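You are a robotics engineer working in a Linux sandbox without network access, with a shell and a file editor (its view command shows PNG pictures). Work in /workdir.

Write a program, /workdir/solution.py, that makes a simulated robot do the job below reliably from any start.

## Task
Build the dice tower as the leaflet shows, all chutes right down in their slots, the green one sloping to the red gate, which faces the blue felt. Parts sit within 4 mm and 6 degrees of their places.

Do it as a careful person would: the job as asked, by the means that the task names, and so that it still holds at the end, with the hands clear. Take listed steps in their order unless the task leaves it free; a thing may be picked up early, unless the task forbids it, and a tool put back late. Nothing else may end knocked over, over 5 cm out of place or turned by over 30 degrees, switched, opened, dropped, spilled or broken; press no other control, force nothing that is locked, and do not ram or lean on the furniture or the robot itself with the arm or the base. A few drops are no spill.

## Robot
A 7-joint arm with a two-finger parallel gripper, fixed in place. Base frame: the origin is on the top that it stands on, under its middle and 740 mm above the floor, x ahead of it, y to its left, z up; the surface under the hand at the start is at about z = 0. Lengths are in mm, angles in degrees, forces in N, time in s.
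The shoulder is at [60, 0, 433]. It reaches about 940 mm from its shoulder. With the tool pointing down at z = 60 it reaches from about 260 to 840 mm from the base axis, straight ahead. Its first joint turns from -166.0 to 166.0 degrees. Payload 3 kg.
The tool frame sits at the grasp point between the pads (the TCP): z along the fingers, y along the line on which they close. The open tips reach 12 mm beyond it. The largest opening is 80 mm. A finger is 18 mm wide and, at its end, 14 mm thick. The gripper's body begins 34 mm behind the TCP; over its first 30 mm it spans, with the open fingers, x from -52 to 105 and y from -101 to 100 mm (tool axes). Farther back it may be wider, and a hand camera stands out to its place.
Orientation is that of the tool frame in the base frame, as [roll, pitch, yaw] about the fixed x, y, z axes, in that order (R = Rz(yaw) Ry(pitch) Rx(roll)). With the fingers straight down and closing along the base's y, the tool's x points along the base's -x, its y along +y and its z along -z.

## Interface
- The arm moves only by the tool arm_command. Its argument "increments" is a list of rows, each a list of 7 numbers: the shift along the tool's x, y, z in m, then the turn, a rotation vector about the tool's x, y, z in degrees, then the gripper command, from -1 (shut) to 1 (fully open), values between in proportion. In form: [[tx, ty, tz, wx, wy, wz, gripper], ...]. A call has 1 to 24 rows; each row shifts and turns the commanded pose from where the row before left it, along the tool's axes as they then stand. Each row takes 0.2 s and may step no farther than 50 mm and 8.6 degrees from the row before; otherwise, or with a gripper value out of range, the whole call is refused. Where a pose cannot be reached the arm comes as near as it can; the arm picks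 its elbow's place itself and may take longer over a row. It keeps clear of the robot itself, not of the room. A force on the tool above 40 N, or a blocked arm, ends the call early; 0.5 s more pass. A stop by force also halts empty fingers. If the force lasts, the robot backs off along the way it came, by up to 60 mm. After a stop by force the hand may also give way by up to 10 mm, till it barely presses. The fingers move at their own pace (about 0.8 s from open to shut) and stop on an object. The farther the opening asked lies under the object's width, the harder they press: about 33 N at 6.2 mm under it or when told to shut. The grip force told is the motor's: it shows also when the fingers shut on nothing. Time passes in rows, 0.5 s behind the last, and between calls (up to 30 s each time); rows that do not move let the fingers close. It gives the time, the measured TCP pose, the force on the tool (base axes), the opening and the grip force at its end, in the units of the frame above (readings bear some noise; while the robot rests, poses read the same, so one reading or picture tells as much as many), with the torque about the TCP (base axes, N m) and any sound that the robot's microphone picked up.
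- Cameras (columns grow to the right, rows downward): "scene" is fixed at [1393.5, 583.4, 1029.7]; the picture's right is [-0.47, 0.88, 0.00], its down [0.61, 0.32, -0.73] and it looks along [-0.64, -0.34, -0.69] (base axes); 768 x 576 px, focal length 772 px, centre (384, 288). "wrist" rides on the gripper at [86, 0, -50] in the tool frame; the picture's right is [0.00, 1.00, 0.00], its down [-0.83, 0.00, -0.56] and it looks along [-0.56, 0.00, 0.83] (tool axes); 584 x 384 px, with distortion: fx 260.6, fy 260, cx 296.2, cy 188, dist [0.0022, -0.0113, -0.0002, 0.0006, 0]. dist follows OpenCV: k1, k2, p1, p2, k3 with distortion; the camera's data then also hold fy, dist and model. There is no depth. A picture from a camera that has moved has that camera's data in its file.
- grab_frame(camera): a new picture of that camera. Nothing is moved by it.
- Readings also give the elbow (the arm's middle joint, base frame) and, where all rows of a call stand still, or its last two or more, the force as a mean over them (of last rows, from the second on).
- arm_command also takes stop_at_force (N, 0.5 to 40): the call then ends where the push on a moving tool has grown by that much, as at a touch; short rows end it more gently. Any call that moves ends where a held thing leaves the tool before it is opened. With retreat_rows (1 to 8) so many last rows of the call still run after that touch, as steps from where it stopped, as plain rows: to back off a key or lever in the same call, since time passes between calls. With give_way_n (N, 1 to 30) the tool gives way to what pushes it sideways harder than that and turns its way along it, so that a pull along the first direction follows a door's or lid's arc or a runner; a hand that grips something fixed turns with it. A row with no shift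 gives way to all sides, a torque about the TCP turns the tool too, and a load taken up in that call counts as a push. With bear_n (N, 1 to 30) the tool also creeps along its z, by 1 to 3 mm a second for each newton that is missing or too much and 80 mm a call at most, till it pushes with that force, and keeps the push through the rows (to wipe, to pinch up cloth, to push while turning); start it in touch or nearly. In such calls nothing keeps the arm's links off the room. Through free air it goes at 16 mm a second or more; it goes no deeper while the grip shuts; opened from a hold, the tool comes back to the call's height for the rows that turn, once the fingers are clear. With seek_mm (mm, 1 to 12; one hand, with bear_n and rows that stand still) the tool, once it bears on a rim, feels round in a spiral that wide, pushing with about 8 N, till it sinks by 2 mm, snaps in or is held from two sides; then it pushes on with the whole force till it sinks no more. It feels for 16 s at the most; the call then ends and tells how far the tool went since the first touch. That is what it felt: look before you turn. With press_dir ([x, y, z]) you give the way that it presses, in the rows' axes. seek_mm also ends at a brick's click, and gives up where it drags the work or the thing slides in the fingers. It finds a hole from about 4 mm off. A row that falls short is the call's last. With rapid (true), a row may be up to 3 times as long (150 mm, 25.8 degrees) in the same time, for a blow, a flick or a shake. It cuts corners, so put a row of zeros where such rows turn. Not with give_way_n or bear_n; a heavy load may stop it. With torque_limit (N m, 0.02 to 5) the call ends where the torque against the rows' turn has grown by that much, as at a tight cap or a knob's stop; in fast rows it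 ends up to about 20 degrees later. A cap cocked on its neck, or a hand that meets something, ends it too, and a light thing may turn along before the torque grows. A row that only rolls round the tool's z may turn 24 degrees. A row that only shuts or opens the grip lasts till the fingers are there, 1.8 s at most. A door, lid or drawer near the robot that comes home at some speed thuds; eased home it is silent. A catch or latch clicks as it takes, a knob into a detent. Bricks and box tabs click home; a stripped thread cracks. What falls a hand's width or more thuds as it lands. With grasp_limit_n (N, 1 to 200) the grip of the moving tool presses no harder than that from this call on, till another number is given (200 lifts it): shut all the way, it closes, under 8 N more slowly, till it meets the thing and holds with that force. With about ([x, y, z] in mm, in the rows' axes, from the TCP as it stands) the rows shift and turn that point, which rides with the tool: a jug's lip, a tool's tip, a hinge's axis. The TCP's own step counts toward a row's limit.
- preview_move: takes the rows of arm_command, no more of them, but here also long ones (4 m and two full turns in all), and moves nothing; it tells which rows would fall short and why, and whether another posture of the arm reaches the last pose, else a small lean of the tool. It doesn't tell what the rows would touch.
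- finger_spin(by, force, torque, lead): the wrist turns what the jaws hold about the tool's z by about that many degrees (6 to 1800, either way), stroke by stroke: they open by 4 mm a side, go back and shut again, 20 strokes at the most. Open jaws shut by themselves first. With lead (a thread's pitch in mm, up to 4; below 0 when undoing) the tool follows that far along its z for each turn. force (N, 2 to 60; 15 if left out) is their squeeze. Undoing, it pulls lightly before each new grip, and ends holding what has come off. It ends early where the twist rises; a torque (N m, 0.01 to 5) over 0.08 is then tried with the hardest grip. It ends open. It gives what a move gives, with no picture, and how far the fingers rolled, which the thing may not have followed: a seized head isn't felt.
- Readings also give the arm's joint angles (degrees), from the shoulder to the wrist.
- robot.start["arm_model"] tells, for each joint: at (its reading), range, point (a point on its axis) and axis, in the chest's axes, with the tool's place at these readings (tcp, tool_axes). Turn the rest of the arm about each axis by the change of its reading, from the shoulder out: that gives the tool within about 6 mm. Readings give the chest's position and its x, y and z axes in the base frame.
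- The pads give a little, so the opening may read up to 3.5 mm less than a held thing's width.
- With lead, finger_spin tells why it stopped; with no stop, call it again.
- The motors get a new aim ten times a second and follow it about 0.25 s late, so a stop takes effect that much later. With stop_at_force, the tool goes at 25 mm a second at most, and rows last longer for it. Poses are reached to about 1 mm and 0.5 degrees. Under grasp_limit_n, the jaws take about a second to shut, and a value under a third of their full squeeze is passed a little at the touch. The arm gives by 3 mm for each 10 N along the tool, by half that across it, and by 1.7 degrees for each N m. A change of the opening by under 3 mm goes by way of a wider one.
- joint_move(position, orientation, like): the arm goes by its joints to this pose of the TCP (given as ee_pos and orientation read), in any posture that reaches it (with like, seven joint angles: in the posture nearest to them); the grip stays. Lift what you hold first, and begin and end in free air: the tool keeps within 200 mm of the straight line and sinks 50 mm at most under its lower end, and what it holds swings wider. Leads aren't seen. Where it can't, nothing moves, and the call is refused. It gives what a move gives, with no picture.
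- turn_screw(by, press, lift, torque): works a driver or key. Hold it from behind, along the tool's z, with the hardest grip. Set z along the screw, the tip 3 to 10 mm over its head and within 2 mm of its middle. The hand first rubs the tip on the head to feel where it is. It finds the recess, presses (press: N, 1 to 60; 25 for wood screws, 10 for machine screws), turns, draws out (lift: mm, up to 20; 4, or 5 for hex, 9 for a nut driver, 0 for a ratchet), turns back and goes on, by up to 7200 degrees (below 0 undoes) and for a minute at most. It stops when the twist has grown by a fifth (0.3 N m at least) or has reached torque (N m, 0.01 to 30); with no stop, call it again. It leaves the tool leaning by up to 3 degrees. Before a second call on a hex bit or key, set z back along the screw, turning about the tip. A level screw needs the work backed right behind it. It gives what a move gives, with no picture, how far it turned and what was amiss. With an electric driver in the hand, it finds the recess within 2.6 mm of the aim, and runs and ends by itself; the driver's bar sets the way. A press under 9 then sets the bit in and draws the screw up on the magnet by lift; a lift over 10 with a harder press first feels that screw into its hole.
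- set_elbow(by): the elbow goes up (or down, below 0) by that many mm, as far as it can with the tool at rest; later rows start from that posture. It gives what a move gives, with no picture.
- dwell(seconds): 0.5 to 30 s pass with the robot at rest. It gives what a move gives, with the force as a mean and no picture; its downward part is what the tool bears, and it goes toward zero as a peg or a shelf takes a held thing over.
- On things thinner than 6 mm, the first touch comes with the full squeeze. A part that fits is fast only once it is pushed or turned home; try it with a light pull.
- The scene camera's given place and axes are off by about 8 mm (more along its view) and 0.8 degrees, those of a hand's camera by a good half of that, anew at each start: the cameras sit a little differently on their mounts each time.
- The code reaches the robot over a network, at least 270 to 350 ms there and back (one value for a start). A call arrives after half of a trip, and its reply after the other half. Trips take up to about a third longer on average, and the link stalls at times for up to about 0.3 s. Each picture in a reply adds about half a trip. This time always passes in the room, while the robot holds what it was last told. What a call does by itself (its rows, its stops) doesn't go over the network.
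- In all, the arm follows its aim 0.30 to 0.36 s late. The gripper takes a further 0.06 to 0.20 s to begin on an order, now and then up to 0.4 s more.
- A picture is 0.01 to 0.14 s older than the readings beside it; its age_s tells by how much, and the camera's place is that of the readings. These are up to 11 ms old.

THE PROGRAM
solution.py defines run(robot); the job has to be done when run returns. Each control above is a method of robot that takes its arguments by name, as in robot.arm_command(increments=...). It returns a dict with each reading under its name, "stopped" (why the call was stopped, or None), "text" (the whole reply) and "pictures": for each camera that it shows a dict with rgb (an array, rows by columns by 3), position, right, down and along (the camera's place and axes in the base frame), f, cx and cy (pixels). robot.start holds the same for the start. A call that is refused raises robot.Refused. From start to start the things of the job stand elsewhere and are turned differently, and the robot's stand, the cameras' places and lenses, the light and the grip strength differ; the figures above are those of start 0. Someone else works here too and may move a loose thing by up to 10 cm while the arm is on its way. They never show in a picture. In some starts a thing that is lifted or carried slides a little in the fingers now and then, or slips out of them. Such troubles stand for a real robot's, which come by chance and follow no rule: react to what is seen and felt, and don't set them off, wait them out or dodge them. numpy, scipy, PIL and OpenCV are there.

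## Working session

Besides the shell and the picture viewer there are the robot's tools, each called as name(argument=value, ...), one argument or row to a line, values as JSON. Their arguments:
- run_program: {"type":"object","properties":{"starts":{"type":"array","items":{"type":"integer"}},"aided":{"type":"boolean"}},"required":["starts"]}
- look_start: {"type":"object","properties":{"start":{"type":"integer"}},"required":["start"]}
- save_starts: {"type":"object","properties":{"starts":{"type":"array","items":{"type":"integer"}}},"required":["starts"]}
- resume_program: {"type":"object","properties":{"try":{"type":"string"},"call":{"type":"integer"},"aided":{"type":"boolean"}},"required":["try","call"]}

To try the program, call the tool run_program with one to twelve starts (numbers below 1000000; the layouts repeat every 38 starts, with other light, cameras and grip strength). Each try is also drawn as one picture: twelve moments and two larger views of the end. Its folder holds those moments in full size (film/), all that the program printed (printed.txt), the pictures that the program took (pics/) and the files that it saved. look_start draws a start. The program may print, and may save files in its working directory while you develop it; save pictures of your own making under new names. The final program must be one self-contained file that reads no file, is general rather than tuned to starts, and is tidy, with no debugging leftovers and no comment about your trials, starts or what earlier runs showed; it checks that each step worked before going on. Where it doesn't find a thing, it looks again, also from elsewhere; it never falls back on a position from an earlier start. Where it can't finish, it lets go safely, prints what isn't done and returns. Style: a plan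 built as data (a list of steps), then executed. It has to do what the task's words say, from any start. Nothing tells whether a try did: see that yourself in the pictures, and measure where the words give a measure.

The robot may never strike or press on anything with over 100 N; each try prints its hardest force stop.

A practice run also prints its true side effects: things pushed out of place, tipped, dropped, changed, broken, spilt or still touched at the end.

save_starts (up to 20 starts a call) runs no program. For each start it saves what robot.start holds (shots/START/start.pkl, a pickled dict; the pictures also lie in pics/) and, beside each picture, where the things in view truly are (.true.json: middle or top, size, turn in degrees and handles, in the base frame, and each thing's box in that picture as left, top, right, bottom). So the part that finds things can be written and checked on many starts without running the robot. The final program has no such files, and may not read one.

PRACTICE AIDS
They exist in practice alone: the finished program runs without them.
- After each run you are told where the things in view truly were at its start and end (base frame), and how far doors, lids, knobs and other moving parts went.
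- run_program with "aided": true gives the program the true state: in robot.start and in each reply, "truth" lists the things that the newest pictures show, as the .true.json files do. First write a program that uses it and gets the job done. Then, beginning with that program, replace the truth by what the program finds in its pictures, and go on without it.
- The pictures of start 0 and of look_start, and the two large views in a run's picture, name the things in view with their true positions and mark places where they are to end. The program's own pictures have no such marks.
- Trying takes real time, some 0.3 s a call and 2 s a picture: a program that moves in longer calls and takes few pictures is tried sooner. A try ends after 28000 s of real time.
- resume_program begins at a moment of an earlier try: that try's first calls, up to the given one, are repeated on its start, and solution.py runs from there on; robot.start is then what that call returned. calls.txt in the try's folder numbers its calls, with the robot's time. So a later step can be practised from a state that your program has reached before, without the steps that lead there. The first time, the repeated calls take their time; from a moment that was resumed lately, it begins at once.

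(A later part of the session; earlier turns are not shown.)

```bash
cd /workdir; cat src/h_*.py src/i_*.py
```

```text
# ------------------------------------------------------------------------- grips and fittings

# A way to hold a part: the tool's pose in the part's frame, the pose that the tool comes from,
# the width between the pads, and how awkward it is.
Grip = namedtuple("Grip", "pose hover width cost")

# How a part goes into its place. Into a slot it always goes along its own -z.
#   seats:    the poses that it may end in
#   grips:    the ways to hold it
#   approach: offsets from the seat that lead up to it
#   force:    the push that counts as a touch
#   in_tower: whether seats and offsets are given in the tower's frame, rather than the robot's
#   mouth:    the least height over the seat at which it can catch; 0 where it only has to be set down
#   play:     sideways offsets to try in turn where it catches: well outside the mouth, and at it
#   ledge:    an offset at which it stands beside its slot at the mouth's height, or None
#   let_go:   how far short of the seat the fingers have to let go of it
#   guides:   parts of the tower that it has to pass through or over
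Fitting = namedtuple("Fitting", "part seats grips approach force in_tower mouth play ledge let_go guides",
                     defaults=(False, 0.0, (), None, 0.0, ()))

SIDE_WALLS = ("first side wall", "second side wall")
END_WALLS = ("red wall", "blue wall")
HOVER = 45.0


def search_pattern(pitch, doubt, reach):
    """Offsets on a grid within an ellipse, the likeliest first."""
    offsets = grid(np.arange(-12, 13) * pitch, np.arange(-12, 13) * pitch, 0)
    offsets = offsets[np.linalg.norm(offsets[:, :2] / reach, axis=1) <= 1]
    return offsets[np.argsort(np.log1p((offsets[:, :2] / doubt) ** 2).sum(1), kind="stable")[1:]]


WALL_PLAY = (search_pattern(1.2, (2.4, 0.9), (14.5, 2.7)),) * 2
CHUTE_PLAY = search_pattern(1.0, (4, 0.7), (9, 1.3)), search_pattern(1.0, (0.5, 2), (1.3, 3.2))
CROWN_PLAY = (search_pattern(2.0, (9, 9), (5, 5)),) * 2


def fingertip(turn):
    """The lowest point of the shut fingers in the tool's frame, for a tool that is turned like this."""
    lean = turn[2, 0]
    return np.array([-9 * np.sign(lean) * (abs(lean) > 0.1), 0, 12])


def jaws_for(grip):
    return min(80, grip.width + 9) if grip.width > 20 else 34


def finger_points(opening, path):
    """Points that fill the room which the fingers sweep along a straight path of the tool."""
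    one = np.concatenate([grid(span(9, 5), opening / 2 + max(0, -z - 8) * 0.5 + np.linspace(0, 14, 4), z)
                          for z in (12, 8, 3, -2, -7, -13, -20, -28)])
    return np.concatenate([apply(between(*path, share), np.r_[one, one * [1, -1, 1]])
                           for share in (0, 0.3, 0.55, 0.75, 0.9, 1)])


def from_above(pose, width, cost):
    return Grip(pose, up(HOVER) @ pose, width, cost)


def edge_grips(part, depth, steepest):
    """Grips on a plate's top edge, upright or tilted in its plane, with the fingertips so far down as the palm allows."""
    shape, grips = SHAPES[part], []
    for tilt, turn in itertools.product(sorted(range(-steepest, steepest + 1, 10), key=abs), (0, 180)):
        pose = rz(turn) @ ry(tilt) @ DOWN
        sunk = min(depth + apply(pose, fingertip(pose))[2], (28 - shape.half[0] * abs(pose[2, 0])) / abs(pose[2, 2]))
        grips.append(from_above(up(shape.middle[2] * 2 - sunk) @ pose, 5, abs(tilt) / 100))
    return grips


def pinches(shape):
    """Where the fingers can hold a part: frames whose y is the closing line, each with the width along that."""
    if shape is CROWN:
        return [(rz(side) @ shift(x, 33.2, 17), 11) for side in (0, 90, 180, 270) for x in (0, -15, 15)]
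    found = {}
    points = grid(span(shape.half[0] - 16, 3), 0, shape.middle[2] * np.array([0.12, 0.66, 1.16, 1.68]))
    for point, (index, turn) in itertools.product(points, enumerate((rx(0), rz(90), rx(90)))):
        line = point + np.arange(-180, 180, 0.25)[:, None] * turn[:3, 1]
        line = line[shape.contains(line)]
        if len(line) and np.linalg.norm(line[-1] - line[0]) < 76:
            middle = (line[0] + line[-1]) / 2
            found[(index, *middle.round())] = shift(*middle) @ turn, np.linalg.norm(line[-1] - line[0]) + 0.7
    return list(found.values())


def any_grips(shape, pose):
    """All grips from above on a part that lies at a pose: deep ones, and such with the very tips, for a flat plate."""
    grips, body = [], [(shift(*shape.middle), shape.half)]
    for (pinch, width), turn, roll in itertools.product(pinches(shape), (0, 180), range(0, 360, 15)):
        tool = pinch @ rz(turn) @ ry(roll)
        lean = pose @ tool
        if lean[2, 2] > -0.45 or abs(lean[2, 1]) > 0.75:
            continue
        cost = np.linalg.norm(pinch[:3, 3] - shape.middle) / 400
        pads = [(4 * Z, cost), (fingertip(lean) + 3 * unit(lean[2, :3] * [1, 0, 1]), cost + 0.1)]
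        for pad, cost in pads[:1 + (width > 20)]:
            at = tool @ shift(*-pad)
            grip = Grip(at, at @ up(-HOVER), width, cost)
            if (box_clearance(place_balls((at[None, :3, :3], at[None, :3, 3]), BALLS.tool), body)[0] > 3
                    and not shape.contains(finger_points(jaws_for(grip), (grip.hover, at))).any()):
                grips.append(grip)
    return sorted(grips, key=lambda grip: grip.cost)


def wall_fitting(part, side, let_go=0.0):
    """A wall on the side of the tower that faces so many degrees from the felt; end walls come in from the side."""
    out, is_end = rz(side)[:3, 0], part in END_WALLS
    seats = [shift(*out * WALL_OFFSET) @ rz(turn) for turn in ((90, -90) if is_end else (0,))]
    grips = edge_grips(part, 7 + let_go if let_go else 36, 30 if is_end else 40)
    approach = [out * 25 * is_end + Z * (TAB + 30), Z * (TAB + 22), Z * (TAB + 5)]
    return Fitting(part, seats, grips, approach, 7, True, TAB + 0.3, WALL_PLAY, out * 8, let_go)


def chute_fitting(part, slot, nose):
    depth = (28 - SLOTS[slot][2] * SLOTS[slot][0]) * np.sqrt(2) + SLOT_WIDTH / 2
    seats = [up(1.3) @ slot_frame(slot) @ rz(turn) @ up(-nose) for turn in (0, 180)]
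    grips = edge_grips(part, 25, 20 if slot == "top" else 0)
    approach = [seats[0][:3, 2] * (nose + depth + out) for out in (50, 22, 6)]
    return Fitting(part, seats, grips, approach, 4, True, depth - 10, CHUTE_PLAY, guides=SIDE_WALLS)


def crown_fitting():
    seats = [up(WALL_HEIGHT - SKIRT) @ rz(turn) for turn in (0, 90, 180, 270)]
    grips = [from_above(up(height) @ rz(side) @ shift(0, 33.2) @ rz(turn) @ ry(tilt) @ DOWN, 11,
                        abs(tilt) / 150 + (height > 20) / 10)
             for height, tilts in ((19.5, (0, 15, -15, 30, -30)), (25.5, (15, -15, 30, -30, 42, -42)))
             for tilt in tilts for side in (0, 90, 180, 270) for turn in (0, 180)]
    approach = [Z * (SKIRT + height) for height in (35, 20, 6)]
    return Fitting("crown", seats, grips, approach, 5, True, SKIRT - 1, CROWN_PLAY, guides=SIDE_WALLS + END_WALLS)


FITTINGS = {fitting.part: fitting for fitting in (
    wall_fitting("first side wall", 90), wall_fitting("second side wall", -90),
    chute_fitting("green chute", "low", 34), chute_fitting("first yellow chute", "middle", 14),
    chute_fitting("second yellow chute", "top", 14),
    wall_fitting("red wall", 0), wall_fitting("blue wall", 180, let_go=13), crown_fitting())}


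# ------------------------------------------------------------------------------ handling parts


class Handler(Room):
    """Takes parts and sets them down."""

    def __init__(self, robot):
        super().__init__(robot)
        self.way_out = []
        self.tried = []         # the grips taken so far, each with the part's name
        self.slots = {}         # the rack slots that plates were taken from
        self.astray = {}        # the parts that do not stand ready, each with the place where it was last seen

    def leave(self):
        """Backs out of a narrow place the way that the hand came."""
        way, self.way_out = self.way_out, []
        if way:
            self.hand.move(*way, mm=8)

    def site(self, fitting):
        return self.tower if fitting.in_tower else np.eye(4)

    def paths(self, fitting, grip, site=None):
        """For each seat, the tool's path from free air to where it lets go."""
        site = self.site(fitting) if site is None else site
        return [[site @ shift(*offset) @ seat @ grip for offset in fitting.approach]
                + [site @ seat @ up(fitting.let_go) @ grip] for seat in fitting.seats]

    def surroundings(self, part, fitting):
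        """What has to keep clear when a part is placed: the boxes, and the balls of the fingers."""
        if fitting.grips is FITTINGS[part.name].grips:
            return self.boxes([part.name, *self.built]), finger_balls(14)
        return self.boxes([part.name]), NO_LOAD

    # ---- taking

    def approaches(self, part, pose, grip):
        """The postures from which a grip can be taken on a part at a pose, as usable_postures gives them."""
        path, opening = [pose @ grip.hover, pose @ grip.pose], jaws_for(grip)
        if not self.is_clear(finger_points(opening + 1, path) + 2.7 * Z, part.name):
            return np.zeros((0, 7)), np.zeros(0), np.zeros(0)
        return usable_postures(path, self.boxes([part.name]), finger_balls(opening)[2:])

    def choose_grip(self, part, fitting):
        """The grip, and the posture before it, that suit both picking and placing and keep the carry short; or None."""
        best, choice, (boxes, fingers) = -np.inf, None, self.surroundings(part, fitting)
        for grip in fitting.grips:
            cost = grip.cost + 0.2 * sum(name == part.name and sum(gap(pose, grip.pose)) < 14 for name, pose in self.tried)
            if worth(1.0) - cost < best:
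                continue
            picks, pick_ease, pick_strain = self.approaches(part, part.pose, grip)
            for path in self.paths(fitting, grip.pose):
                if not len(picks) or worth(pick_ease.max()) - cost < best or room_at(path, boxes, fingers) < 0:
                    continue
                if not (len(fingers) or self.is_clear(finger_points(grip.width - 2, path[-2:]) + 2.7 * Z, part.name)):
                    continue
                places, place_ease, place_strain = usable_postures(path, boxes, fingers, step=6.0)
                value = (worth(np.minimum(pick_ease[:, None], place_ease)) - cost - (pick_strain[:, None] + place_strain) / 2
                         - np.linalg.norm(picks[:, None] - places, axis=2) / 900
                         - np.linalg.norm(picks - self.hand.q, axis=1)[:, None] / 4000).max(1, initial=-np.inf)
                if value.max() > best:
                    best, choice = value.max(), (grip, picks[value.argmax()])
        if choice:
            trace("grip", part.name, untwist(choice[0].pose @ DOWN), choice[0].width, best, choice[1])
        return choice

    def take(self, part, grip, q, pictures):
        """Grips a part and lifts it; a last picture on the way refines what the given ones have shown."""
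        hand = self.hand
        self.tried.append((part.name, grip.pose))
        self.go(q)
        hand.set_jaws(jaws_for(grip))
        pictures = [*pictures, self.picture()]
        doubt = [0.5] * 6 if part.name in self.astray else (0.7, 0.7, 0.1, 0.2, 0.1, 0.5)
        if not (self.measure(part.name, pictures[-1:], doubt, 0.4) and self.measure(part.name, pictures, doubt, 0.4)):
            raise Trouble(f"the {part.name} has moved")
        hover, at = part.pose @ grip.hover, part.pose @ grip.pose
        self.way_out = [hover]
        hand.move(between(hover, at, 0.42), mm=10)
        if not hand.feel(at, force=5, mm=1.5 if part.name in self.astray else 3):
            hand.settle()
        elif hand.pose[2, 3] < at[2, 3] + 3.5:
            trace("touched", (hand.pose - at)[:3, 3])
            hand.move(up(0.5) @ hand.aim)
        else:
            raise Trouble(f"the fingers met something at the {part.name}")
        hand.set_jaws(0)
        trace("closed", hand.opening)
        if abs(hand.opening - grip.width) > 2.5 + grip.width / 30:
            hand.set_jaws(jaws_for(grip))
            raise Trouble(f"the fingers missed the {part.name}")
        slip = untwist(inv(self.picture().tool) @ at)
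        trace("in hand", slip)
        if part.name in self.racked:
            self.racked.remove(part.name)
            self.slots[part.name] = part.pose
        part.pose, part.held = twist(slip * [1, 0, 1, 0, 1, 0]) @ inv(grip.pose), True
        self.way_out = [up(HOVER) @ hand.aim]
        if hand.feel(up(22) @ hand.aim, force=15, mm=4):
            raise Trouble(f"the {part.name} is stuck")
        self.leave()
        self.check_hold(part, self.picture())

    def check_hold(self, part, picture):
        """Makes sure that a part is still held, and measures how it lies in the fingers unless it is seen edge-on."""
        if self.hand.opening < 2:
            raise Trouble(f"the {part.name} has slipped out")
        tool = inv(part.pose)
        if self.hand.opening < 8 or self.measure(part.name, [picture], (1, 1, 1, 0.5, 0.5, 0.5), 0.6, tool[:3, 3]):
            return
        sagged = [shift(*picture.tool[2, :3] * -sag) @ part.pose for sag in range(-12, 22, 4)]
        doubt = np.r_[1.5, 1.5, 1.5, 1 + 2 * np.abs(tool[:3, 1])]
        pose, quality = best_fit([picture], part, sagged, [], [doubt], tool[:3, 3])
        if quality > 0.53:
            part.pose = pose

    # ---- setting down

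    def hand_error(self, part, picture):
        """How far the held part is from where the hand was told to have it."""
        return apply(picture.tool, part.pose[:3, 3]) - apply(self.hand.aim, part.pose[:3, 3])

    def feel_in(self, part, fitting, place, error):
        """Slides the held part into its place; where it catches, backs off and tries again a little to the side.

        It may hang lower in the fingers than it was taken: a stop well inside the mouth counts as the seat,
        and a touch on the ledge, if there is one, tells a catch from a seat that is met very early.
        """
        hand = self.hand

        def tool(offset, height):
            return shift(*-error) @ place @ shift(*offset) @ up(height) @ inv(part.pose)

        def height_now():
            return (inv(place) @ hand.pose @ part.pose)[2, 3]

        centre = offset = np.zeros(3)
        ledge = fitting.ledge
        lowest, tries, way = np.inf, iter(()), [tool(offset, height_now() - 1.5)]
        while True:
            hand.feel(*way, tool(offset, fitting.let_go or -6), force=fitting.force)
            height = height_now()
            trace("feel", bool(hand.stopped), offset[:2], height, untwist(inv(place) @ hand.pose @ part.pose))
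            if height < -4:
                raise Trouble(f"there is nothing under the {part.name}")
            if height < fitting.mouth - 3:
                return
            if ledge is not None:
                beside, ledge = self.tower[:3, :3] @ ledge @ place[:3, :3], None
                hand.move(tool(offset, height + 25), tool(beside, height + 25), mm=6)
                hand.feel(tool(beside, fitting.mouth - 5), force=fitting.force, mm=2)
                sag = height_now() - fitting.mouth
                trace("ledge", sag)
                part.pose = part.pose @ up(-sag)
                if height - sag < fitting.mouth - 3:
                    way = [tool(beside, fitting.mouth + 4), tool(offset, fitting.mouth + 4)]
                    continue
                height -= sag
                way = [tool(beside, height + 4)]
            else:
                way = [tool(offset, height + 4)]
            if height < lowest - 4:
                lowest, centre, tries = height, offset, iter(fitting.play[int(height < fitting.mouth + 12)])
            step = next(tries, None)
            if step is None:
                raise Trouble(f"the {part.name} does not go in")
            offset = centre + step
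            way.append(tool(offset, height + 4))

    def release(self, part, place, way_out):
        self.hand.set_jaws(self.hand.opening + 10)
        part.pose, part.held = place, False
        self.way_out = [way_out]

    def free_places(self, part, stances, turns):
        """Poses in which a part would rest on a clear spot of the table or of a tray, the handiest first."""
        table, boxes = self.table_frame(), self.boxes([part.name, *TRAYS]) + STAND
        length = apply(inv(table), self.things[TRAYS[1]].pose[:3, 3])[0]
        spots = apply(table, grid(np.arange(-90, length + 91, 45), np.arange(-90, 181, 45), 0))
        for spot in sorted(spots, key=lambda spot: abs(np.hypot(*(spot - SHOULDER)[:2]) - 470)):
            for (index, stance), turn in itertools.product(enumerate(stances), turns):
                half = np.abs(stance[:3, :3]) @ part.shape.half
                ground = shift(*spot[:2], self.ground(spot)) @ rz(heading(SHOULDER - spot) + turn)
                area = apply(ground, grid(*(span(size + 12, int(size / 2) + 8) for size in half[:2]), 2))
                if (apply(inv(table), area)[:, 1].min() > -130 and self.is_clear(area, part.name)
                        and box_clearance(np.pad(area, ((0, 0), (0, 1)))[None], boxes)[0] > 0):
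                    yield index, ground @ up(half[2]) @ stance @ shift(*-part.shape.middle)

    def resting(self, part, stances, turns, next_grips):
        """A fitting for free places, at which one of the next grips (a list for each stance) can be taken with ease."""
        seats = (pose for index, pose in self.free_places(part, stances, turns)
                 if any(self.approaches(part, pose, grip)[1].max(initial=0) > 0.4 for grip in next_grips[index]))
        return Fitting(part.name, list(itertools.islice(seats, 32)), (), [Z * HOVER, Z * 14], 3)

    def berths(self, part, tower_too):
        """Fittings for the places where a part may be set down: the tower, a rack, upright, and at last lying."""
        fitting, is_wall = FITTINGS[part.name], part.name in SIDE_WALLS + END_WALLS
        if is_wall and tower_too:
            yield fitting._replace(grips=(), let_go=0.0)
        slots = [slot @ rz(turn) for name, slot in self.slots.items() for turn in (0, 180)
                 if RACKS[name][:2] == RACKS.get(part.name, ())[:2]]
        depth = 17.6 if is_wall else 9.6
        yield Fitting(part.name, slots, (), [Z * HOVER, Z * (depth + 8)], 4, False, depth, WALL_PLAY)
        if not is_wall:
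            yield self.resting(part, [np.eye(4)], range(0, 360, 45), [fitting.grips[:8]])
        stances = lying(part.shape)
        uprighting = [[grip for grip in any_grips(part.shape, stance) if grip.pose[2, 2] < -0.45] for stance in stances]
        yield self.resting(part, stances, (0, 45, -45, 90, -90), uprighting)

    def put_down(self, part, berths):
        """Sets the held part down at the first of some berths that the arm can reach with it."""
        hand = self.hand
        for berth in berths:
            boxes, fingers = self.surroundings(part, berth)
            _, index, q = best_posture(self.paths(berth, inv(part.pose)), boxes, hand.q, fingers)
            if q is not None:
                break
        else:
            raise OutOfReach(f"there is nowhere to put the {part.name}")
        self.go(q)
        self.check_hold(part, self.picture())
        path, place = self.paths(berth, inv(part.pose))[index], self.site(berth) @ berth.seats[index]
        trace("put down", berth.in_tower, berth.mouth, place[:3, 3], place[2, :3])
        self.way_out = path[-3::-1]
        if hand.feel(*path[:-1], force=5, mm=2.5):
            hand.move(up(4) @ hand.aim)
        if berth.mouth:
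            self.feel_in(part, berth, place, self.hand_error(part, self.picture()))
        elif not hand.feel(up(-10) @ path[-1], force=berth.force, mm=0.8):
            raise Trouble(f"there is nothing under the {part.name}")
        self.release(part, place, hand.aim @ up(-HOVER))
        self.leave()
        self.astray[part.name] = apply(place, part.shape.middle)
        if place[2, 2] > 0.9:
            del self.astray[part.name]
        if berth.in_tower:
            self.built.append(part.name)

    def rescue(self, part):
        """Finds a part that is astray and handles it once, so that it stands ready or is a turn nearer to that."""
        berths = self.berths(part, tower_too=True)
        if not part.held:
            pictures = self.seek(part, self.astray[part.name])
            if part.pose[2, 2] > np.cos(np.radians(2.5)) and self.choose_grip(part, FITTINGS[part.name]):
                del self.astray[part.name]
                return
            grips = any_grips(part.shape, part.pose)
            for berth in berths:
                choice = self.choose_grip(part, berth._replace(grips=grips))
                if choice:
                    break
            else:
                raise OutOfReach(f"there is no grip on the {part.name} as it lies")
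            berths = itertools.chain([berth], berths)
            self.take(part, *choice, pictures)
        self.put_down(part, berths)
```

```bash
cd /workdir; cat src/j_*.py src/k_*.py; cat sim.py st.py
```

```text
# ---------------------------------------------------------------------------------- building

RIM_GRIPS = [(shift(x, y, 26) @ rz(yaw + turn) @ DOWN, x / 600)
             for x, y, yaw in ((15, 47, 0), (15, -47, 0), (60, 47, 0), (60, -47, 0), (102, 0, 90)) for turn in (0, 180)]
# Moves of the base with their costs; those that leave it within 45 mm and 27 degrees of its place come first.
BASE_MOVES = sorted(((np.hypot(x, y) / 500 + abs(turn) / 300 + 0.15 * (np.hypot(x, y) > 45 or abs(turn) > 27),
                      shift(x, y) @ rz(turn))
                     for x, y, turn in grid(span(60, 7), span(60, 7), (0, 13, -13, 26, -26, 40, -40, 55, -55, 70, -70))),
                    key=lambda option: option[0])


class Builder(Handler):
    """Puts the parts into the tower."""

    # ---- making room

    def reach_of(self, fittings, base):
        """How easily the arm gets to the hardest of some parts' places, with the base at a pose."""
        boxes, least = self.boxes(["base", *self.built, *(fitting.part for fitting in fittings)]), 1.0
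        for fitting in fittings:
            best = 0.0
            for path in self.paths(fitting, fitting.grips[0].pose, base @ TOWER):
                if best < least:
                    best = usable_postures([path[0], path[-1]], boxes, finger_balls(14), 8.0)[1].max(initial=best)
            least = min(least, best)
        return least

    def base_fits(self, target):
        """Whether the base can slide to a pose without touching anything or nearing the table's front edge."""
        base, table = self.things["base"].pose, inv(self.table_frame())
        rim = np.array([apply(between(base, target, share), border(105, 50, 8, 9).tolist() + grid(
            (-105, 105), (-50, 50), 8).tolist()) for share in np.linspace(0, 1, 7)])
        room = box_clearance(np.pad(rim, ((0, 0), (0, 0), (0, 1))), self.boxes(["base", *self.built]) + STAND)
        return room.min() >= min(room[0], 12) and (table @ target)[1, 3] >= min((table @ base)[1, 3] - 5, -40)

    def base_grip(self, target):
        """A grip on the rim of the base's felt tray that can slide it to a pose: the tool's path and first posture."""
        base, best, choice = self.things["base"].pose, -np.inf, None
        for grip, cost in RIM_GRIPS:
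            slide = [between(base, target, share) @ grip for share in np.linspace(0, 1, 4)]
            path = [up(50) @ slide[0], *slide, up(50) @ slide[-1]]
            value, _, q = best_posture([path], self.boxes(["base", *self.built]), self.hand.q, finger_balls(24), 8.0)
            if value - cost > best and rate(q[None], path[:2], self.boxes(["base"]), finger_balls(24))[0] > 0:
                best, choice = value - cost, (grip, q)
        return choice

    def slide_base(self, target, grip, q):
        """Takes the base by its rim and slides it on the table."""
        hand, base = self.hand, self.things["base"]
        self.go(q)
        hand.set_jaws(24)
        if not self.confirm_base(self.picture()):
            self.locate("base")
            raise Trouble("the base has moved")
        self.way_out = [up(50) @ base.pose @ grip]
        hand.move(up(25) @ base.pose @ grip, mm=10)
        if hand.feel(base.pose @ grip, force=8, mm=3):
            raise Trouble("the fingers met something at the base")
        hand.set_jaws(0)
        trace("closed on rim", hand.opening)
        if abs(hand.opening - 5.5) < 2.5:
            hand.feel(*(between(base.pose, target, share) @ grip for share in np.linspace(0, 1, 6)[1:]), force=20, mm=3)
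            self.set_pose("base", level(hand.aim @ inv(grip)))
        hand.set_jaws(24)
        self.way_out = [up(50) @ hand.aim]
        self.leave()
        if not self.measure("base", [self.picture()], (3, 3, 0, 0, 0, 2), 0.5):
            self.locate("base")

    def make_room(self, fittings):
        """Turns and shifts the base, as little as will do, if the arm cannot get at the places of these parts."""
        for _ in range(3):
            base = self.things["base"].pose
            now = self.reach_of(fittings, base)
            trace("reach", now)
            if now > 0.4:
                return
            best, choice = now + 0.1, None
            for cost, move in BASE_MOVES:
                if 0.7 - cost < best:
                    break
                if self.base_fits(base @ move):
                    ease = self.reach_of(fittings, base @ move)
                    grip = self.base_grip(base @ move) if min(ease, 0.7) - cost > best else None
                    if grip:
                        best, choice = min(ease, 0.7) - cost, (base @ move, *grip)
            if choice is None:
                break
            trace("slide base", untwist(inv(base) @ choice[0]), best)
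            self.slide_base(*choice)
        if self.reach_of(fittings, self.things["base"].pose) <= 0:
            raise Trouble("the arm cannot get at the tower")

    # ---- picking

    def view_plate(self, part):
        """Measures a plate where it stands, and which way round; returns the picture if it is there."""
        height = part.shape.middle[2] * 2
        yaw = heading(part.pose[:3, 0])
        picture = self.look(apply(part.pose, (0, 0, height * 0.62)),
                            [yaw + turn for turn in (55, 125, -55, -125, 80, -100, 100, -80)],
                            (42, 52), (190, 230) if height > 100 else (140, 180), part)
        poses = [part.pose @ rz(turn) for turn in (0, 180)[:1 + (part.shape is SIDE_WALL)]]
        pose, quality = best_fit([picture], part, poses, self.known([part.name]), [(4, 3, 0.1, 0.2, 0.1, 1.2)])
        if quality < 0.45:
            return None
        part.pose = pose
        return picture

    def view_crown(self, crown):
        centre = apply(crown.pose, crown.shape.middle)
        picture = self.look(centre, outward(centre, 0, 40, -40, 80, -80, 120, -120, 180), (70, 58, 45), (160, 200, 260), crown)
        return picture if self.measure("crown", [picture], (2.5, 2.5, 0.3, 0, 0, 2), 0.45) else None

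    def find(self, part):
        """Returns a close picture of a part where it waits, or None; looks further round if it has been moved."""
        if part.shape is not CROWN:
            picture = self.view_plate(part)
            if picture is None and part.name in self.racked:
                self.locate(RACKS[part.name][0])
                picture = self.view_plate(part)
            return picture
        picture = self.view_crown(part) if part.pose is not None else None
        for name in ("crown", "wall tray", "base", "chute tray"):
            pose = self.things[name].pose
            if picture is None and pose is not None and self.spot_crown(self.overview(pose[:3, 3]), pose[:3, 3], 300):
                picture = self.view_crown(part)
        return picture

    def pick(self, part, fitting):
        """Takes a part from where it stands ready; if it is not there or cannot be taken, it counts as astray."""
        picture = None
        with contextlib.suppress(OutOfReach):
            picture = self.find(part)
        choice = picture and self.choose_grip(part, fitting)
        if choice:
            self.take(part, *choice, [picture])
            return
        self.astray[part.name] = (self.tower if part.pose is None else part.pose)[:3, 3]
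        self.make_room([fitting])
        raise Trouble(f"the {part.name} does not stand ready")

    # ---- placing

    def aim_at(self, part, fitting, seat, picture):
        """Where a picture from the hand shows the seat to be, or None if the tower has moved."""
        self.check_hold(part, picture)
        seen = self.confirm_base(picture)
        place = self.tower @ seat
        offsets = []
        for name in fitting.guides:
            wall = self.things[name]
            seen |= self.measure(name, [picture], (0.4, 0.4, 0.1, 0.8, 0.2, 0.5), 0.55, (0, 0, TAB))
            offsets.append(apply(wall.pose, Z * (seat @ shift(*part.shape.middle))[2, 3]))
            trace("wall", name, untwist(inv(self.tower) @ wall.pose)[[0, 1, 5]], apply(inv(self.tower), offsets[-1]))
        if not seen:
            return None
        if offsets:
            middle = apply(inv(self.tower), np.mean(offsets[:2], 0))
            if len(offsets) > 2:
                middle[0] = apply(inv(self.tower), np.mean(offsets[2:], 0))[0]
            place = self.tower @ shift(*middle[:2]) @ seat
        return place

    def carry(self, part, fitting):
        """Brings the held part to the mouth of its seat; returns the seat and the hand's error there."""
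        hand = self.hand
        for _ in range(3):
            boxes, fingers = self.surroundings(part, fitting)
            _, index, q = best_posture(self.paths(fitting, inv(part.pose)), boxes, hand.q, fingers)
            if q is None:
                raise Trouble(f"the place of the {part.name} is out of reach")
            self.go(q)
            seat = fitting.seats[index]
            place = self.aim_at(part, fitting, seat, self.picture())
            if place is not None:
                way = [shift(*self.tower[:3, :3] @ offset) @ place @ inv(part.pose) for offset in fitting.approach]
                self.way_out = way[1::-1]
                if hand.feel(way[1], force=5, mm=4):
                    raise Trouble(f"the {part.name} met something on its way")
                if hand.feel(way[2], force=5, mm=2.5):
                    hand.move(shift(*4 * place[:3, 2]) @ hand.aim)
                hand.rest()
                picture = self.picture()
                place = self.aim_at(part, fitting, seat, picture)
                if place is not None:
                    return place, self.hand_error(part, picture)
                self.leave()
            self.locate("base")
        raise Trouble("the base does not stay in its place")

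    def press(self, part, fitting, turn, along):
        """Presses on a plate's top edge, so far from its middle, with the shut fingertips; tells how high it stands."""
        hand = self.hand
        grip = part.pose @ frame(turn, part.shape.middle * 2 + along * X - turn @ fingertip(turn)) @ frame(turn.T)
        over = [grip @ up(height) @ frame(turn) for height in (22, 6, -6, 50)]
        rise = (inv(part.pose) @ over[0])[2, 3] - (inv(part.pose) @ hand.aim)[2, 3]
        hand.move(shift(*rise * part.pose[:3, 2]) @ hand.aim, over[0], mm=6)
        self.way_out = over[3:]
        hand.set_jaws(0)
        if not hand.feel(over[1], force=fitting.force, mm=2.5):
            hand.feel(over[2], force=fitting.force)
        trace("press", along, (inv(grip) @ hand.pose)[2, 3])
        return (inv(grip) @ hand.pose)[2, 3]

    def press_home(self, part, fitting):
        """Presses a plate down till the depth of the touch shows that it is home; if it is cocked, on either end."""
        turn = (inv(part.pose) @ self.hand.aim)[:3, :3]
        height = self.press(part, fitting, turn, 0)
        if height > 3:
            for along in (14, -14, 14, 0):
                height = self.press(part, fitting, turn, along)
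        if height < -4:
            self.built.remove(part.name)
            self.astray[part.name], part.pose = part.pose[:3, 3], None
            raise Trouble(f"the {part.name} is gone from its place")
        if height > 3:
            raise Trouble(f"the {part.name} is not home")
        self.leave()
        self.measure(part.name, [self.picture()], (0.5, 0.5, 1, 1, 0.5, 0.5), 0.4)

    def check_crown(self, crown):
        """Sees that the crown sits right down on the walls."""
        self.leave()
        seat = crown.pose
        seen = self.measure(crown.name, [self.picture()], (1, 1, 4, 2, 2, 1), 0.4)
        distance, angle = gap(seat, crown.pose)
        trace("crown", seen, distance, angle)
        if not seen or distance > 4 or angle > 4:
            self.built.remove(crown.name)
            self.astray[crown.name] = seat[:3, 3]
            raise Trouble("the crown does not sit")

    def install(self, name):
        part, fitting = self.things[name], FITTINGS[name]
        for _ in range(3):
            if name in self.astray:
                self.rescue(part)
        if name in self.astray:
            raise Trouble(f"the {name} cannot be stood up")
        if name not in self.built:
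            if not part.held:
                self.pick(part, fitting)
            place, error = self.carry(part, fitting)
            self.feel_in(part, fitting, place, error)
            self.release(part, place, shift(*75 * place[:3, 2]) @ self.hand.aim)
            self.built.append(name)
        if part.shape is CROWN:
            self.check_crown(part)
        else:
            self.press_home(part, fitting)

    # ---- when something has gone wrong

    def recover(self, afresh):
        """Gets the hand into free air and notes a lost part; for a fresh start, a held one is set down."""
        self.hand.rest()
        part = self.in_hand()
        if part and self.hand.opening < 2:
            self.astray[part.name] = apply(self.hand.pose @ part.pose, part.shape.middle)
            part.pose, part.held = None, False
        self.leave()
        if afresh and self.in_hand():
            self.put_down(part, self.berths(part, tower_too=False))

    def stand_down(self):
        """Leaves the hand empty and clear of the work."""
        hand = self.hand
        try:
            self.recover(afresh=True)
        except Trouble:
            if self.in_hand():
                hand.feel(up(-hand.aim[2, 3]) @ hand.aim, force=4, mm=3)
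                hand.set_jaws(hand.opening + 20)
        hand.move(up(60) @ hand.aim)


# ------------------------------------------------------------------------------------ the plan

Step = namedtuple("Step", "title action arguments")

ATTEMPTS = 7
CHUTES = [FITTINGS[name] for name in ("green chute", "first yellow chute", "second yellow chute")]

PLAN = [
    Step("find the kit", Builder.survey, ()),
    Step("measure the camera's mount", Builder.calibrate_camera, ()),
    Step("set the base to hand", Builder.make_room, (CHUTES,)),
    Step("stand the first side wall", Builder.install, ("first side wall",)),
    Step("stand the second side wall", Builder.install, ("second side wall",)),
    Step("keep the base to hand", Builder.make_room, (CHUTES,)),
    Step("slide in the green chute", Builder.install, ("green chute",)),
    Step("slide in the middle chute", Builder.install, ("first yellow chute",)),
    Step("slide in the top chute", Builder.install, ("second yellow chute",)),
    Step("stand the red gate wall", Builder.install, ("red wall",)),
    Step("stand the blue wall", Builder.install, ("blue wall",)),
    Step("put on the crown", Builder.install, ("crown",)),
]


def carry_out(builder, step):
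    """Tries a step till it works, a few times at the most; tells whether it did."""
    for attempt in range(ATTEMPTS):
        try:
            if attempt:
                builder.recover(afresh=attempt % 2 == 0)
            step.action(builder, *step.arguments)
            return True
        except Trouble as trouble:
            print(f"Trying to {step.title}: {trouble}.")
    return False


def run(robot):
    builder = Builder(robot)
    for index, step in enumerate(PLAN):
        if not carry_out(builder, step):
            carry_out(builder, Step("stand down", Builder.stand_down, ()))
            print("Not done: " + ", ".join(left.title for left in PLAN[index:]) + ".")
            return
    print("The dice tower is built.")
"""offline: the whole plan with a fake robot and perfect vision; reports the motion"""
import k
from ease import *
class Fake:
    class Refused(Exception): pass
    def __init__(s,n):
        s.start=pickle.load(open(f'shots/{n}/start.pkl','rb')); s.q=np.array(s.start['joint angles']); s.w=80; s.log=[]; s.B=None; s.n=n
        a=L[n]['a']; F=rz(a); lf=apply(inv(F),L[n]['leaflet'][:3,3]); ch=apply(inv(F),L[n]['chute tray'][:3,3])
        s.walls=[(F@shift(0,lf[1]+280+2000),np.full(3,2000.)),(F@shift(ch[0]-470-2000),np.full(3,2000.))]; s.wall=999; s.F=F; s.front=lf[1]-520; s.over=-999; s.jr=999
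    def reply(s):
        p=tool_pose(s.q); s.chk(s.q[None])
        return {'ee_pos':p[:3,3],'orientation':Rotation.from_matrix(p[:3,:3]).as_euler('xyz',degrees=True),'joint angles':s.q,'grip_width':s.w,'stopped':None}
    def chk(s,q):
        upper,fore,wrist,tool,elbow=chain(q)
        for l,b in((upper,UPPER_BALLS),(elbow,ELBOW_BALLS),(fore,FORE_BALLS),(wrist,WRIST_BALLS),(tool,HAND_BALLS)): s.wall=min(s.wall,box_clearance(place_balls(l,b),b[:,3],s.walls).min())
        if any(t.held for t in s.B.things.values()): s.over=max(s.over,(s.front-apply(inv(s.F),tool[1])[:,1]).max())
        s.jr=min(s.jr,joint_room(q).min())
    def arm_command(s,increments,**kw):
        p=tool_pose(s.q)
        for r in increments:
            p=p@twist(np.r_[np.array(r[:3])*1000,r[3:6]]); s.q=track([s.q],p,20)[0][0]; s.w=max((r[6]+1)*40,s.thick); s.chk(s.q[None])
        return s.reply()
    def joint_move(s,position,orientation,like):
        q=s.q+(np.array(like)-s.q)*np.linspace(0,1,30)[:,None]; s.chk(q); at=chain(q)[3][1]
        s.log.append((any(t.held for t in s.B.things.values()),np.linalg.norm(np.diff(at,axis=0),axis=1).sum(),at[:,2].max(),np.abs(q[-1]-q[0]).max(),q[-1])); s.q=np.array(like); return s.reply()
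    def dwell(s,seconds): return s.reply()
class P: pass
class Sim(Builder):
    def picture(s,*a):
        p=P(); p.tool=s.hand.pose; p.white=0; return p
    def measure(s,*a,**kw): return True
    def locate(s,name): s.overview(apply(s.things[name].pose,s.things[name].shape.middle)); return []
    def spot_crown(s,*a): return True
    def check_hold(s,*a): pass
    def press_home(s,*a): s.leave()
    def check_crown(s,*a): s.leave()
    def feel_in(s,part,f,place,error,ledge): s.hand.move(place@up(f.let_go)@inv(part.pose))
k.fit=lambda *a,**kw: Fit(.9,1,0,0)
k.calibrate=lambda *a: [1]
notes=[]
k.trace=lambda *a: notes.append(a) if a[0] in('reach','slide base') else None
for n in map(int,sys.argv[1:]):
    R_=Fake(n); B=setup(n,Sim,R_); R_.B=B; R_.thick=5; t0=time.time(); notes.clear()
    rng=np.random.default_rng(n)
    B.hand.hop(np.r_[heading(B.tower[:3,3]-SHOULDER),RAISED]); B.margin=25.; out=''
    for st in PLAN[1:]:
        R_.thick=11 if 'crown' in st.title else 5; R_.log.clear()
        try: st.action(B,*st.arguments)
        except Trouble as e: out+=f' !!{st.title}: {e}'; break
        c=[l for l in R_.log if l[0]]
        if c: out+=' |%d %4.0f z%3.0f j%3.0f'%(len(c),sum(l[1] for l in c),max(l[2] for l in c),sum(l[3] for l in c))
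        elif R_.log: out+=' |(%d)'%len(R_.log)
    print('%2d'%n,'wall %3.0f over %4.0f jr %2.0f'%(R_.wall,R_.over,R_.jr),out,'%.0fs'%(time.time()-t0),[(a[1][[0,1,5]].round().tolist() if a[0]!='reach' else round(float(a[1]),2)) for a in notes],flush=True)
"""offline Builder from a checkpoint / picture state"""
from show import *
np.set_printoptions(precision=2,suppress=True,linewidth=200)
class Dummy:
    class Refused(Exception): pass
    def __init__(s,q,w):
        p=tool_pose(q); s.start={'ee_pos':p[:3,3],'orientation':Rotation.from_matrix(p[:3,:3]).as_euler('xyz',degrees=True),'joint angles':q,'grip_width':w}
def state(run,step,pic):
    d=rundir(run); ck=pickle.load(open(f'{d}/ck{step}.pkl','rb')); x=pickle.load(open(f'{d}/p{pic:03d}.pkl','rb'))
    B=Builder(Dummy(x['q'],x['opening'])); B.__dict__.update(ck['d'])
    for n,(pose,held) in x['things'].items(): B.things[n].pose,B.things[n].held=pose,held
    return B
```

```bash
cd /workdir; cat ease.py show.py rep.py ed.py dset.py drop_tail.py t7.py
```

```text
from k import *
import pickle,sys,time
np.set_printoptions(precision=0,suppress=True,linewidth=220)
L=pickle.load(open('layouts.pkl','rb'))
L[25]['leaflet']=shift(500,15)@rz(180)
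class R:
    def __init__(s,n): s.start=pickle.load(open(f'shots/{n}/start.pkl','rb'))
def setup(s,cls=None,robot=None):
    B=(cls or Builder)(robot or R(s))
    for n in ('base','leaflet','chute tray','wall tray','crown'): B.set_pose(n,L[s][n])
    c=B.things['crown']; c.pose=up(B.ground(c.pose[:3,3]))@c.pose
    B.limits=B.fence(); B.margin=2.
    return B
FIT=[st.arguments[0] for st in PLAN if st.action is Builder.install]
if __name__=='__main__':
  for s in map(int,sys.argv[1:]):
    B=setup(s); out='%2d'%s
    for f in FIT:
        part=B.things[f.part]; pb,qb=B.boxes([f.part]),B.boxes([f.part,*B.built]); best=[0,0,0]
        for grip,cost in f.grips:
            at=part.pose@grip
            e1=usable_postures([up(45)@at,at],pb,finger_balls(34),6.)[1]; e1=e1.max() if len(e1) else 0
            e2=0
            for path in B.paths(f,grip):
                e=usable_postures(path,qb,finger_balls(14),6.)[1]; e2=max(e2,e.max() if len(e) else 0)
            best=np.maximum(best,[e1,e2,min(e1,e2)])
            if best[2]>.8: break
        out+=' |%3.0f %3.0f %3.0f'%tuple(best*99)
        part.pose=B.tower@f.seats[0]; B.built.append(f.part); B.racked.discard(f.part)
    print(out,flush=True)
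"""show.py run f12 p7 ... : overlays of fits / plain pictures"""
import sys,glob,pickle
from k import *
def rundir(r): return glob.glob(f'/workdir/runs/{r}*')[0]
def getpic(d,n,corr=None):
    x=pickle.load(open(f'{d}/p{n:03d}.pkl','rb')); data=dict(x['data'],rgb=cv2.imdecode(x['png'],1))
    p=Picture(data,x['corr'] if corr is None else corr,x['q'],x['opening'],x['camera']=='wrist',x['white']); p.x=x; p.n=n; return p
def getfits(d):
    out={}
    with open(f'{d}/fits.pkl','rb') as f:
        while True:
            try: x=pickle.load(f); out[x['id']]=x
            except EOFError: return out
def mk(name,pose,held):
    t=Thing(name,SHAPES[name],pose); t.held=held; return t
def draw(p,things=(),others=(),S=1.6,gamma=.75):
    im=cv2.resize((255*(p.rgb[:,:,::-1]/255)**gamma).astype(np.uint8),None,fx=S,fy=S,interpolation=cv2.INTER_CUBIC)
    for t in things:
        e=find_edges(p,t,list(others),np.zeros(3),3)
        if e is None: continue
        miss,w=nearest_steps(e,np.zeros(len(e.pixels)),.8)
        for u,m,ww in zip(e.pixels,miss,w):
            cv2.circle(im,tuple(np.round(((u+.5)*S-.5)*8).astype(int).tolist()),7,(0,255,0) if ww>.25 else (255,0,255),-1,cv2.LINE_AA,3)
    if p.tool is not None: im=im[::-1,::-1].copy()
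    else: im=cv2.resize(im,(int(584*S),int(384*S)))
    cv2.putText(im,str(p.n),(5,25),0,.8,(0,255,255),2)
    return im
def tile(ims,name='v/a.jpg',cols=None):
    cols=cols or (1 if len(ims)==1 else 2 if len(ims)<=4 else 3)
    ims=ims+[np.zeros_like(ims[0])]*(-len(ims)%cols)
    cv2.imwrite('/workdir/'+name,np.vstack([np.hstack(ims[i:i+cols]) for i in range(0,len(ims),cols)]))
if __name__=='__main__':
    d=rundir(sys.argv[1]); ims=[]; S=1.4 if len(sys.argv)<=6 else 1.0
    for a in sys.argv[2:]:
        if a[0]=='f':
            F=getfits(d); fs=[F[int(i)] for i in a[1:].split(',')]; f=fs[0]
            ims.append(draw(getpic(d,f['pics'][-1],f['corr']),[mk(g['name'],g['after'],g['held']) for g in fs],[mk(*o) for o in f['others'] if o[0] not in [g['name'] for g in fs]],S))
        else: ims.append(draw(getpic(d,int(a[1:])),S=S))
    tile(ims)
"""rep.py run-prefix: one block per start"""
import sys,glob,re,numpy as np
for d in sorted(glob.glob(f'/workdir/runs/{sys.argv[1]}*'),key=lambda d:int(re.findall(r'start(\d+)',d)[0])):
    s=int(re.findall(r'start(\d+)',d)[0]); out=[]; feels=0; t=''
    for l in open(d+'/trace.txt'):
        l=l.rstrip()
        if '====' in l:
            if feels>1: out.append(f'hops{feels}')
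            feels=0; t=l.split(' t ')[1]; out.append('|'+l.split()[3])
        elif '] feel' in l: feels+=1
        elif 'TRUTH' in l:
            e=np.array(re.findall(r'err\(tool\) \[(.*?)\]',l)[0].split(),float); tl=re.findall(r'tilt (\S+) est (\S+)',l)[0]
            if np.abs(e).max()>2.4 or abs(float(tl[0])-float(tl[1]))>1.2: out.append(f'SLIDE{l.split()[0]}{e.round(1).tolist()} tilt {tl[0]}/{tl[1]}')
        elif 'TROUBLE' in l or 'SOUND' in l or 'NOTE' in l or ('STOP' in l and 'force on the tool changed' not in l): out.append(l[:150])
        elif 'slide base' in l: out.append('shift')
        elif 'spot' in l and float(l.split()[-1])<(.7 if 'leaflet' in l else .8): out.append(l)
    if feels>1: out.append(f'hops{feels}')
    print(s,f'(L{s%38})',' '.join(out),'t',t,'::',open(d+'/printed.txt').read().strip()[:300])
def sub(f,a,b):
    import glob; f=glob.glob(f'/workdir/src/{f}_*.py')[0]
    s=open(f).read(); assert s.count(a)==1,(f,a,s.count(a)); open(f,'w').write(s.replace(a,b))
def btw(f,a,b,new):
    import glob; f=glob.glob(f'/workdir/src/{f}_*.py')[0]
    s=open(f).read(); assert s.count(a)==1,(f,a,s.count(a)); i=s.index(a); j=s.index(b,i) if b else len(s); open(f,'w').write(s[:i]+new+s[j:])
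from show import *
def drops(prefix='024'):
    out=[]
    for d in sorted(glob.glob(f'/workdir/runs/{prefix}_*')):
        try: f=open(d+'/drops.pkl','rb')
        except FileNotFoundError: continue
        while True:
            try: out.append(dict(pickle.load(f),d=d))
            except EOFError: break
    return out
if __name__=='__main__':
    ims=[]
    for i,r in enumerate(drops()):
        p=getpic(r['d'],(r['close']+r['over'])[1 if len(r['close'])>1 else 0])
        im=(255*(p.rgb[:,:,::-1]/255)**.75).astype(np.uint8)[::-1,::-1][90:330,150:430].copy()
        cv2.putText(im,f"{i} {r['name'][:10]} t{r['truth']['tilt'] if r['truth'] else '?'}",(3,14),0,.5,(0,255,255),1); ims.append(cv2.resize(im,(224,192)))
    tile(ims,cols=8)

# ======== drop data set ========
def _truth():
    T=_S['truth']; return T['things'] if isinstance(T,dict) else T
def _drop(B, fitting):
    rng=np.random.default_rng(int(abs(B.hand.robot.start['ee_pos'][0])*100)+len(B.racked))
    part=B.things[fitting.part]; hand=B.hand
    try:
        B.pick(part,fitting)
        _, index, q = best_posture(B.paths(fitting, inv(part.pose)), B.boxes(B.built), hand.q, finger_balls(14))
        way=[hand.q]+(route(hand.q,q,B.boxes(),B.load(),30.) or route(hand.q,q,B.boxes(),B.load(),15.))
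        u=rng.uniform(0.05,.95)*(len(way)-1); i=int(u)
        for w in way[1:i+1]: hand.hop(w)
        hand.hop(way[i]+(way[i+1]-way[i])*(u-i))
        d=unit((tool_pose(way[i+1])-hand.aim)[:3,3]*[1,1,0]); at=apply(hand.aim@part.pose,part.shape.middle)
        hand.jaws=0.
        hand.follow([shift(*d*k)@hand.aim for k in (12,24,36,36)])
        part.pose,part.held=None,False
        hand.set_jaws(80); hand.rest(1.5)
        trace('DROP',part.name,at)
        c=at*[1,1,0]; n0=_S['pics']
        B.overview(c); B.overview(c,(80,110,-80,-110))
        key={'side':'side wall','green':'long chute','yellow':'short chute','red':'red gate','blue':'blue end','crown':'crown'}
        nm=[v for k_,v in key.items() if k_ in part.name][0]
        B.picture('scene')
        _,n1=0,_S['pics']
        seen=[t for n in range(n0+1,n1+1) for t in pickle.load(open(f'p{n:03d}.pkl','rb'))['truth'] if nm in t['name'] and t['centre'][2]>-20]
        old=_S.setdefault('old',[])+[apply(t.pose,t.shape.middle) for t in B.known() if t.name in RACKS]
        seen=[t for t in seen if all(np.linalg.norm(np.array(t['centre'])-o)>6 for o in old)]
        rec=dict(name=part.name,at=at,over=list(range(n0+1,n1+1)),close=[],truth=seen[0] if seen else None)
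        if seen:
            c=np.array(seen[0]['centre'],float); _S['old'].append(c); trace('LIES',seen[0])
            B.margin=25.
            try:
                for turns,el in (((0,30,-30),(85,72)),((80,110,50),(55,65)),((-80,-110,-50),(55,65))):
                    rec['close'].append(B.look(c,outward(c,*turns),el,(220,260,300)).n)
            except Trouble as e: trace('TROUBLE',repr(e))
            B.margin=2.
        with open('drops.pkl','ab') as f: pickle.dump(rec,f)
    except Trouble as e:
        trace('TROUBLE',repr(e)); B.recover(False)
        if B.in_hand(): hand.set_jaws(80); part.pose,part.held=None,False
_F=[s.arguments[0] for s in PLAN if s.arguments and isinstance(s.arguments[0],Fitting)]
PLAN=PLAN[:3]+[Step('drop',_drop,(f,)) for f in _F[::-1]]
from dset import *
import time
np.set_printoptions(precision=1,suppress=True,linewidth=200)
D=drops(); ims=[]; res={}
def colour(n): return 'sand' if 'side' in n else 'stone' if n=='crown' else n.split()[-2]
def mask(p,name):
    for n,(pose,held) in p.x['things'].items():
        if pose is None or n==name: continue
        if n=='leaflet': pts=on_board(span(210,9),span(148,7)+148)
        elif n=='base' and name=='blue wall': continue
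        elif n in RACKS and colour(n)==colour(name): pts=SHAPES[n].points
        else: continue
        c=apply(pose,pts); a=(c-p.pose[:3,3])@p.pose[:3,2]>30
        if a.sum()>2: cv2.fillConvexPoly(p.free,cv2.convexHull(p.project(c[a]).astype(np.int32)),0)
for i,r in enumerate(D):
    if len(sys.argv)>1 and str(i) not in sys.argv[1:]: continue
    if not r['truth']: continue
    t0=time.time(); name=r['name']; shape=SHAPES[name]; sign=silhouette(shape,colour(name))
    P=[getpic(r['d'],n) for n in r['over'][:2]]; C=[getpic(r['d'],n) for n in r['close']]
    for p in P+C: mask(p,name)
    st=[rx(0),rx(180),rx(90)] if shape is CROWN else [rx(90),rx(-90)]
    pose,q=sign.seek(P,r['at'],320,st)
    if pose is None: print(i,name,'none'); continue
    c=apply(pose,shape.middle); e1=c-r['truth']['centre']
    pose,q2=sign.seek(C,np.array(r['truth']['centre']),90,st)
    others=[mk(n,*v) for n,v in P[0].x['things'].items() if v[0] is not None and n!=name and n not in TRAYS+('base','leaflet')]
    M=shift(*shape.middle); tr=[Thing(name,shape,pose@M@f@inv(M)) for f in (rx(0),rx(180),ry(180),rz(180))]
    Q=[]
    for t in tr:
        fit(C,t,others,(2.5,2.5,2.5,2.5,2.5,2.5),shape.middle); Q.append(fit(C,t,others,(1,1,1,1,1,1),shape.middle).quality)
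    t=tr[np.argmax(Q)]; res[i]=t.pose
    print(i,name[:12],'fell %3.0f'%np.hypot(*(r['at']-r['truth']['centre'])[:2]),'q %.2f'%q,e1,'q2 %.2f'%q2,np.array(Q)*100,apply(t.pose,shape.middle)-r['truth']['centre'],'tilt %.0f/%d'%(np.degrees(np.arccos(t.pose[2,2])),r['truth']['tilt']),'%.0fs'%(time.time()-t0),flush=True)
    ims.append(cv2.resize(draw(C[1 if len(C)>1 else 0],[t],others,S=1)[90:330,150:430],(224,192))); cv2.putText(ims[-1],str(i),(3,14),0,.5,(0,255,255),1)
tile(ims,cols=8)
if len(sys.argv)==1: pickle.dump(res,open('fallen.pkl','wb'))
```

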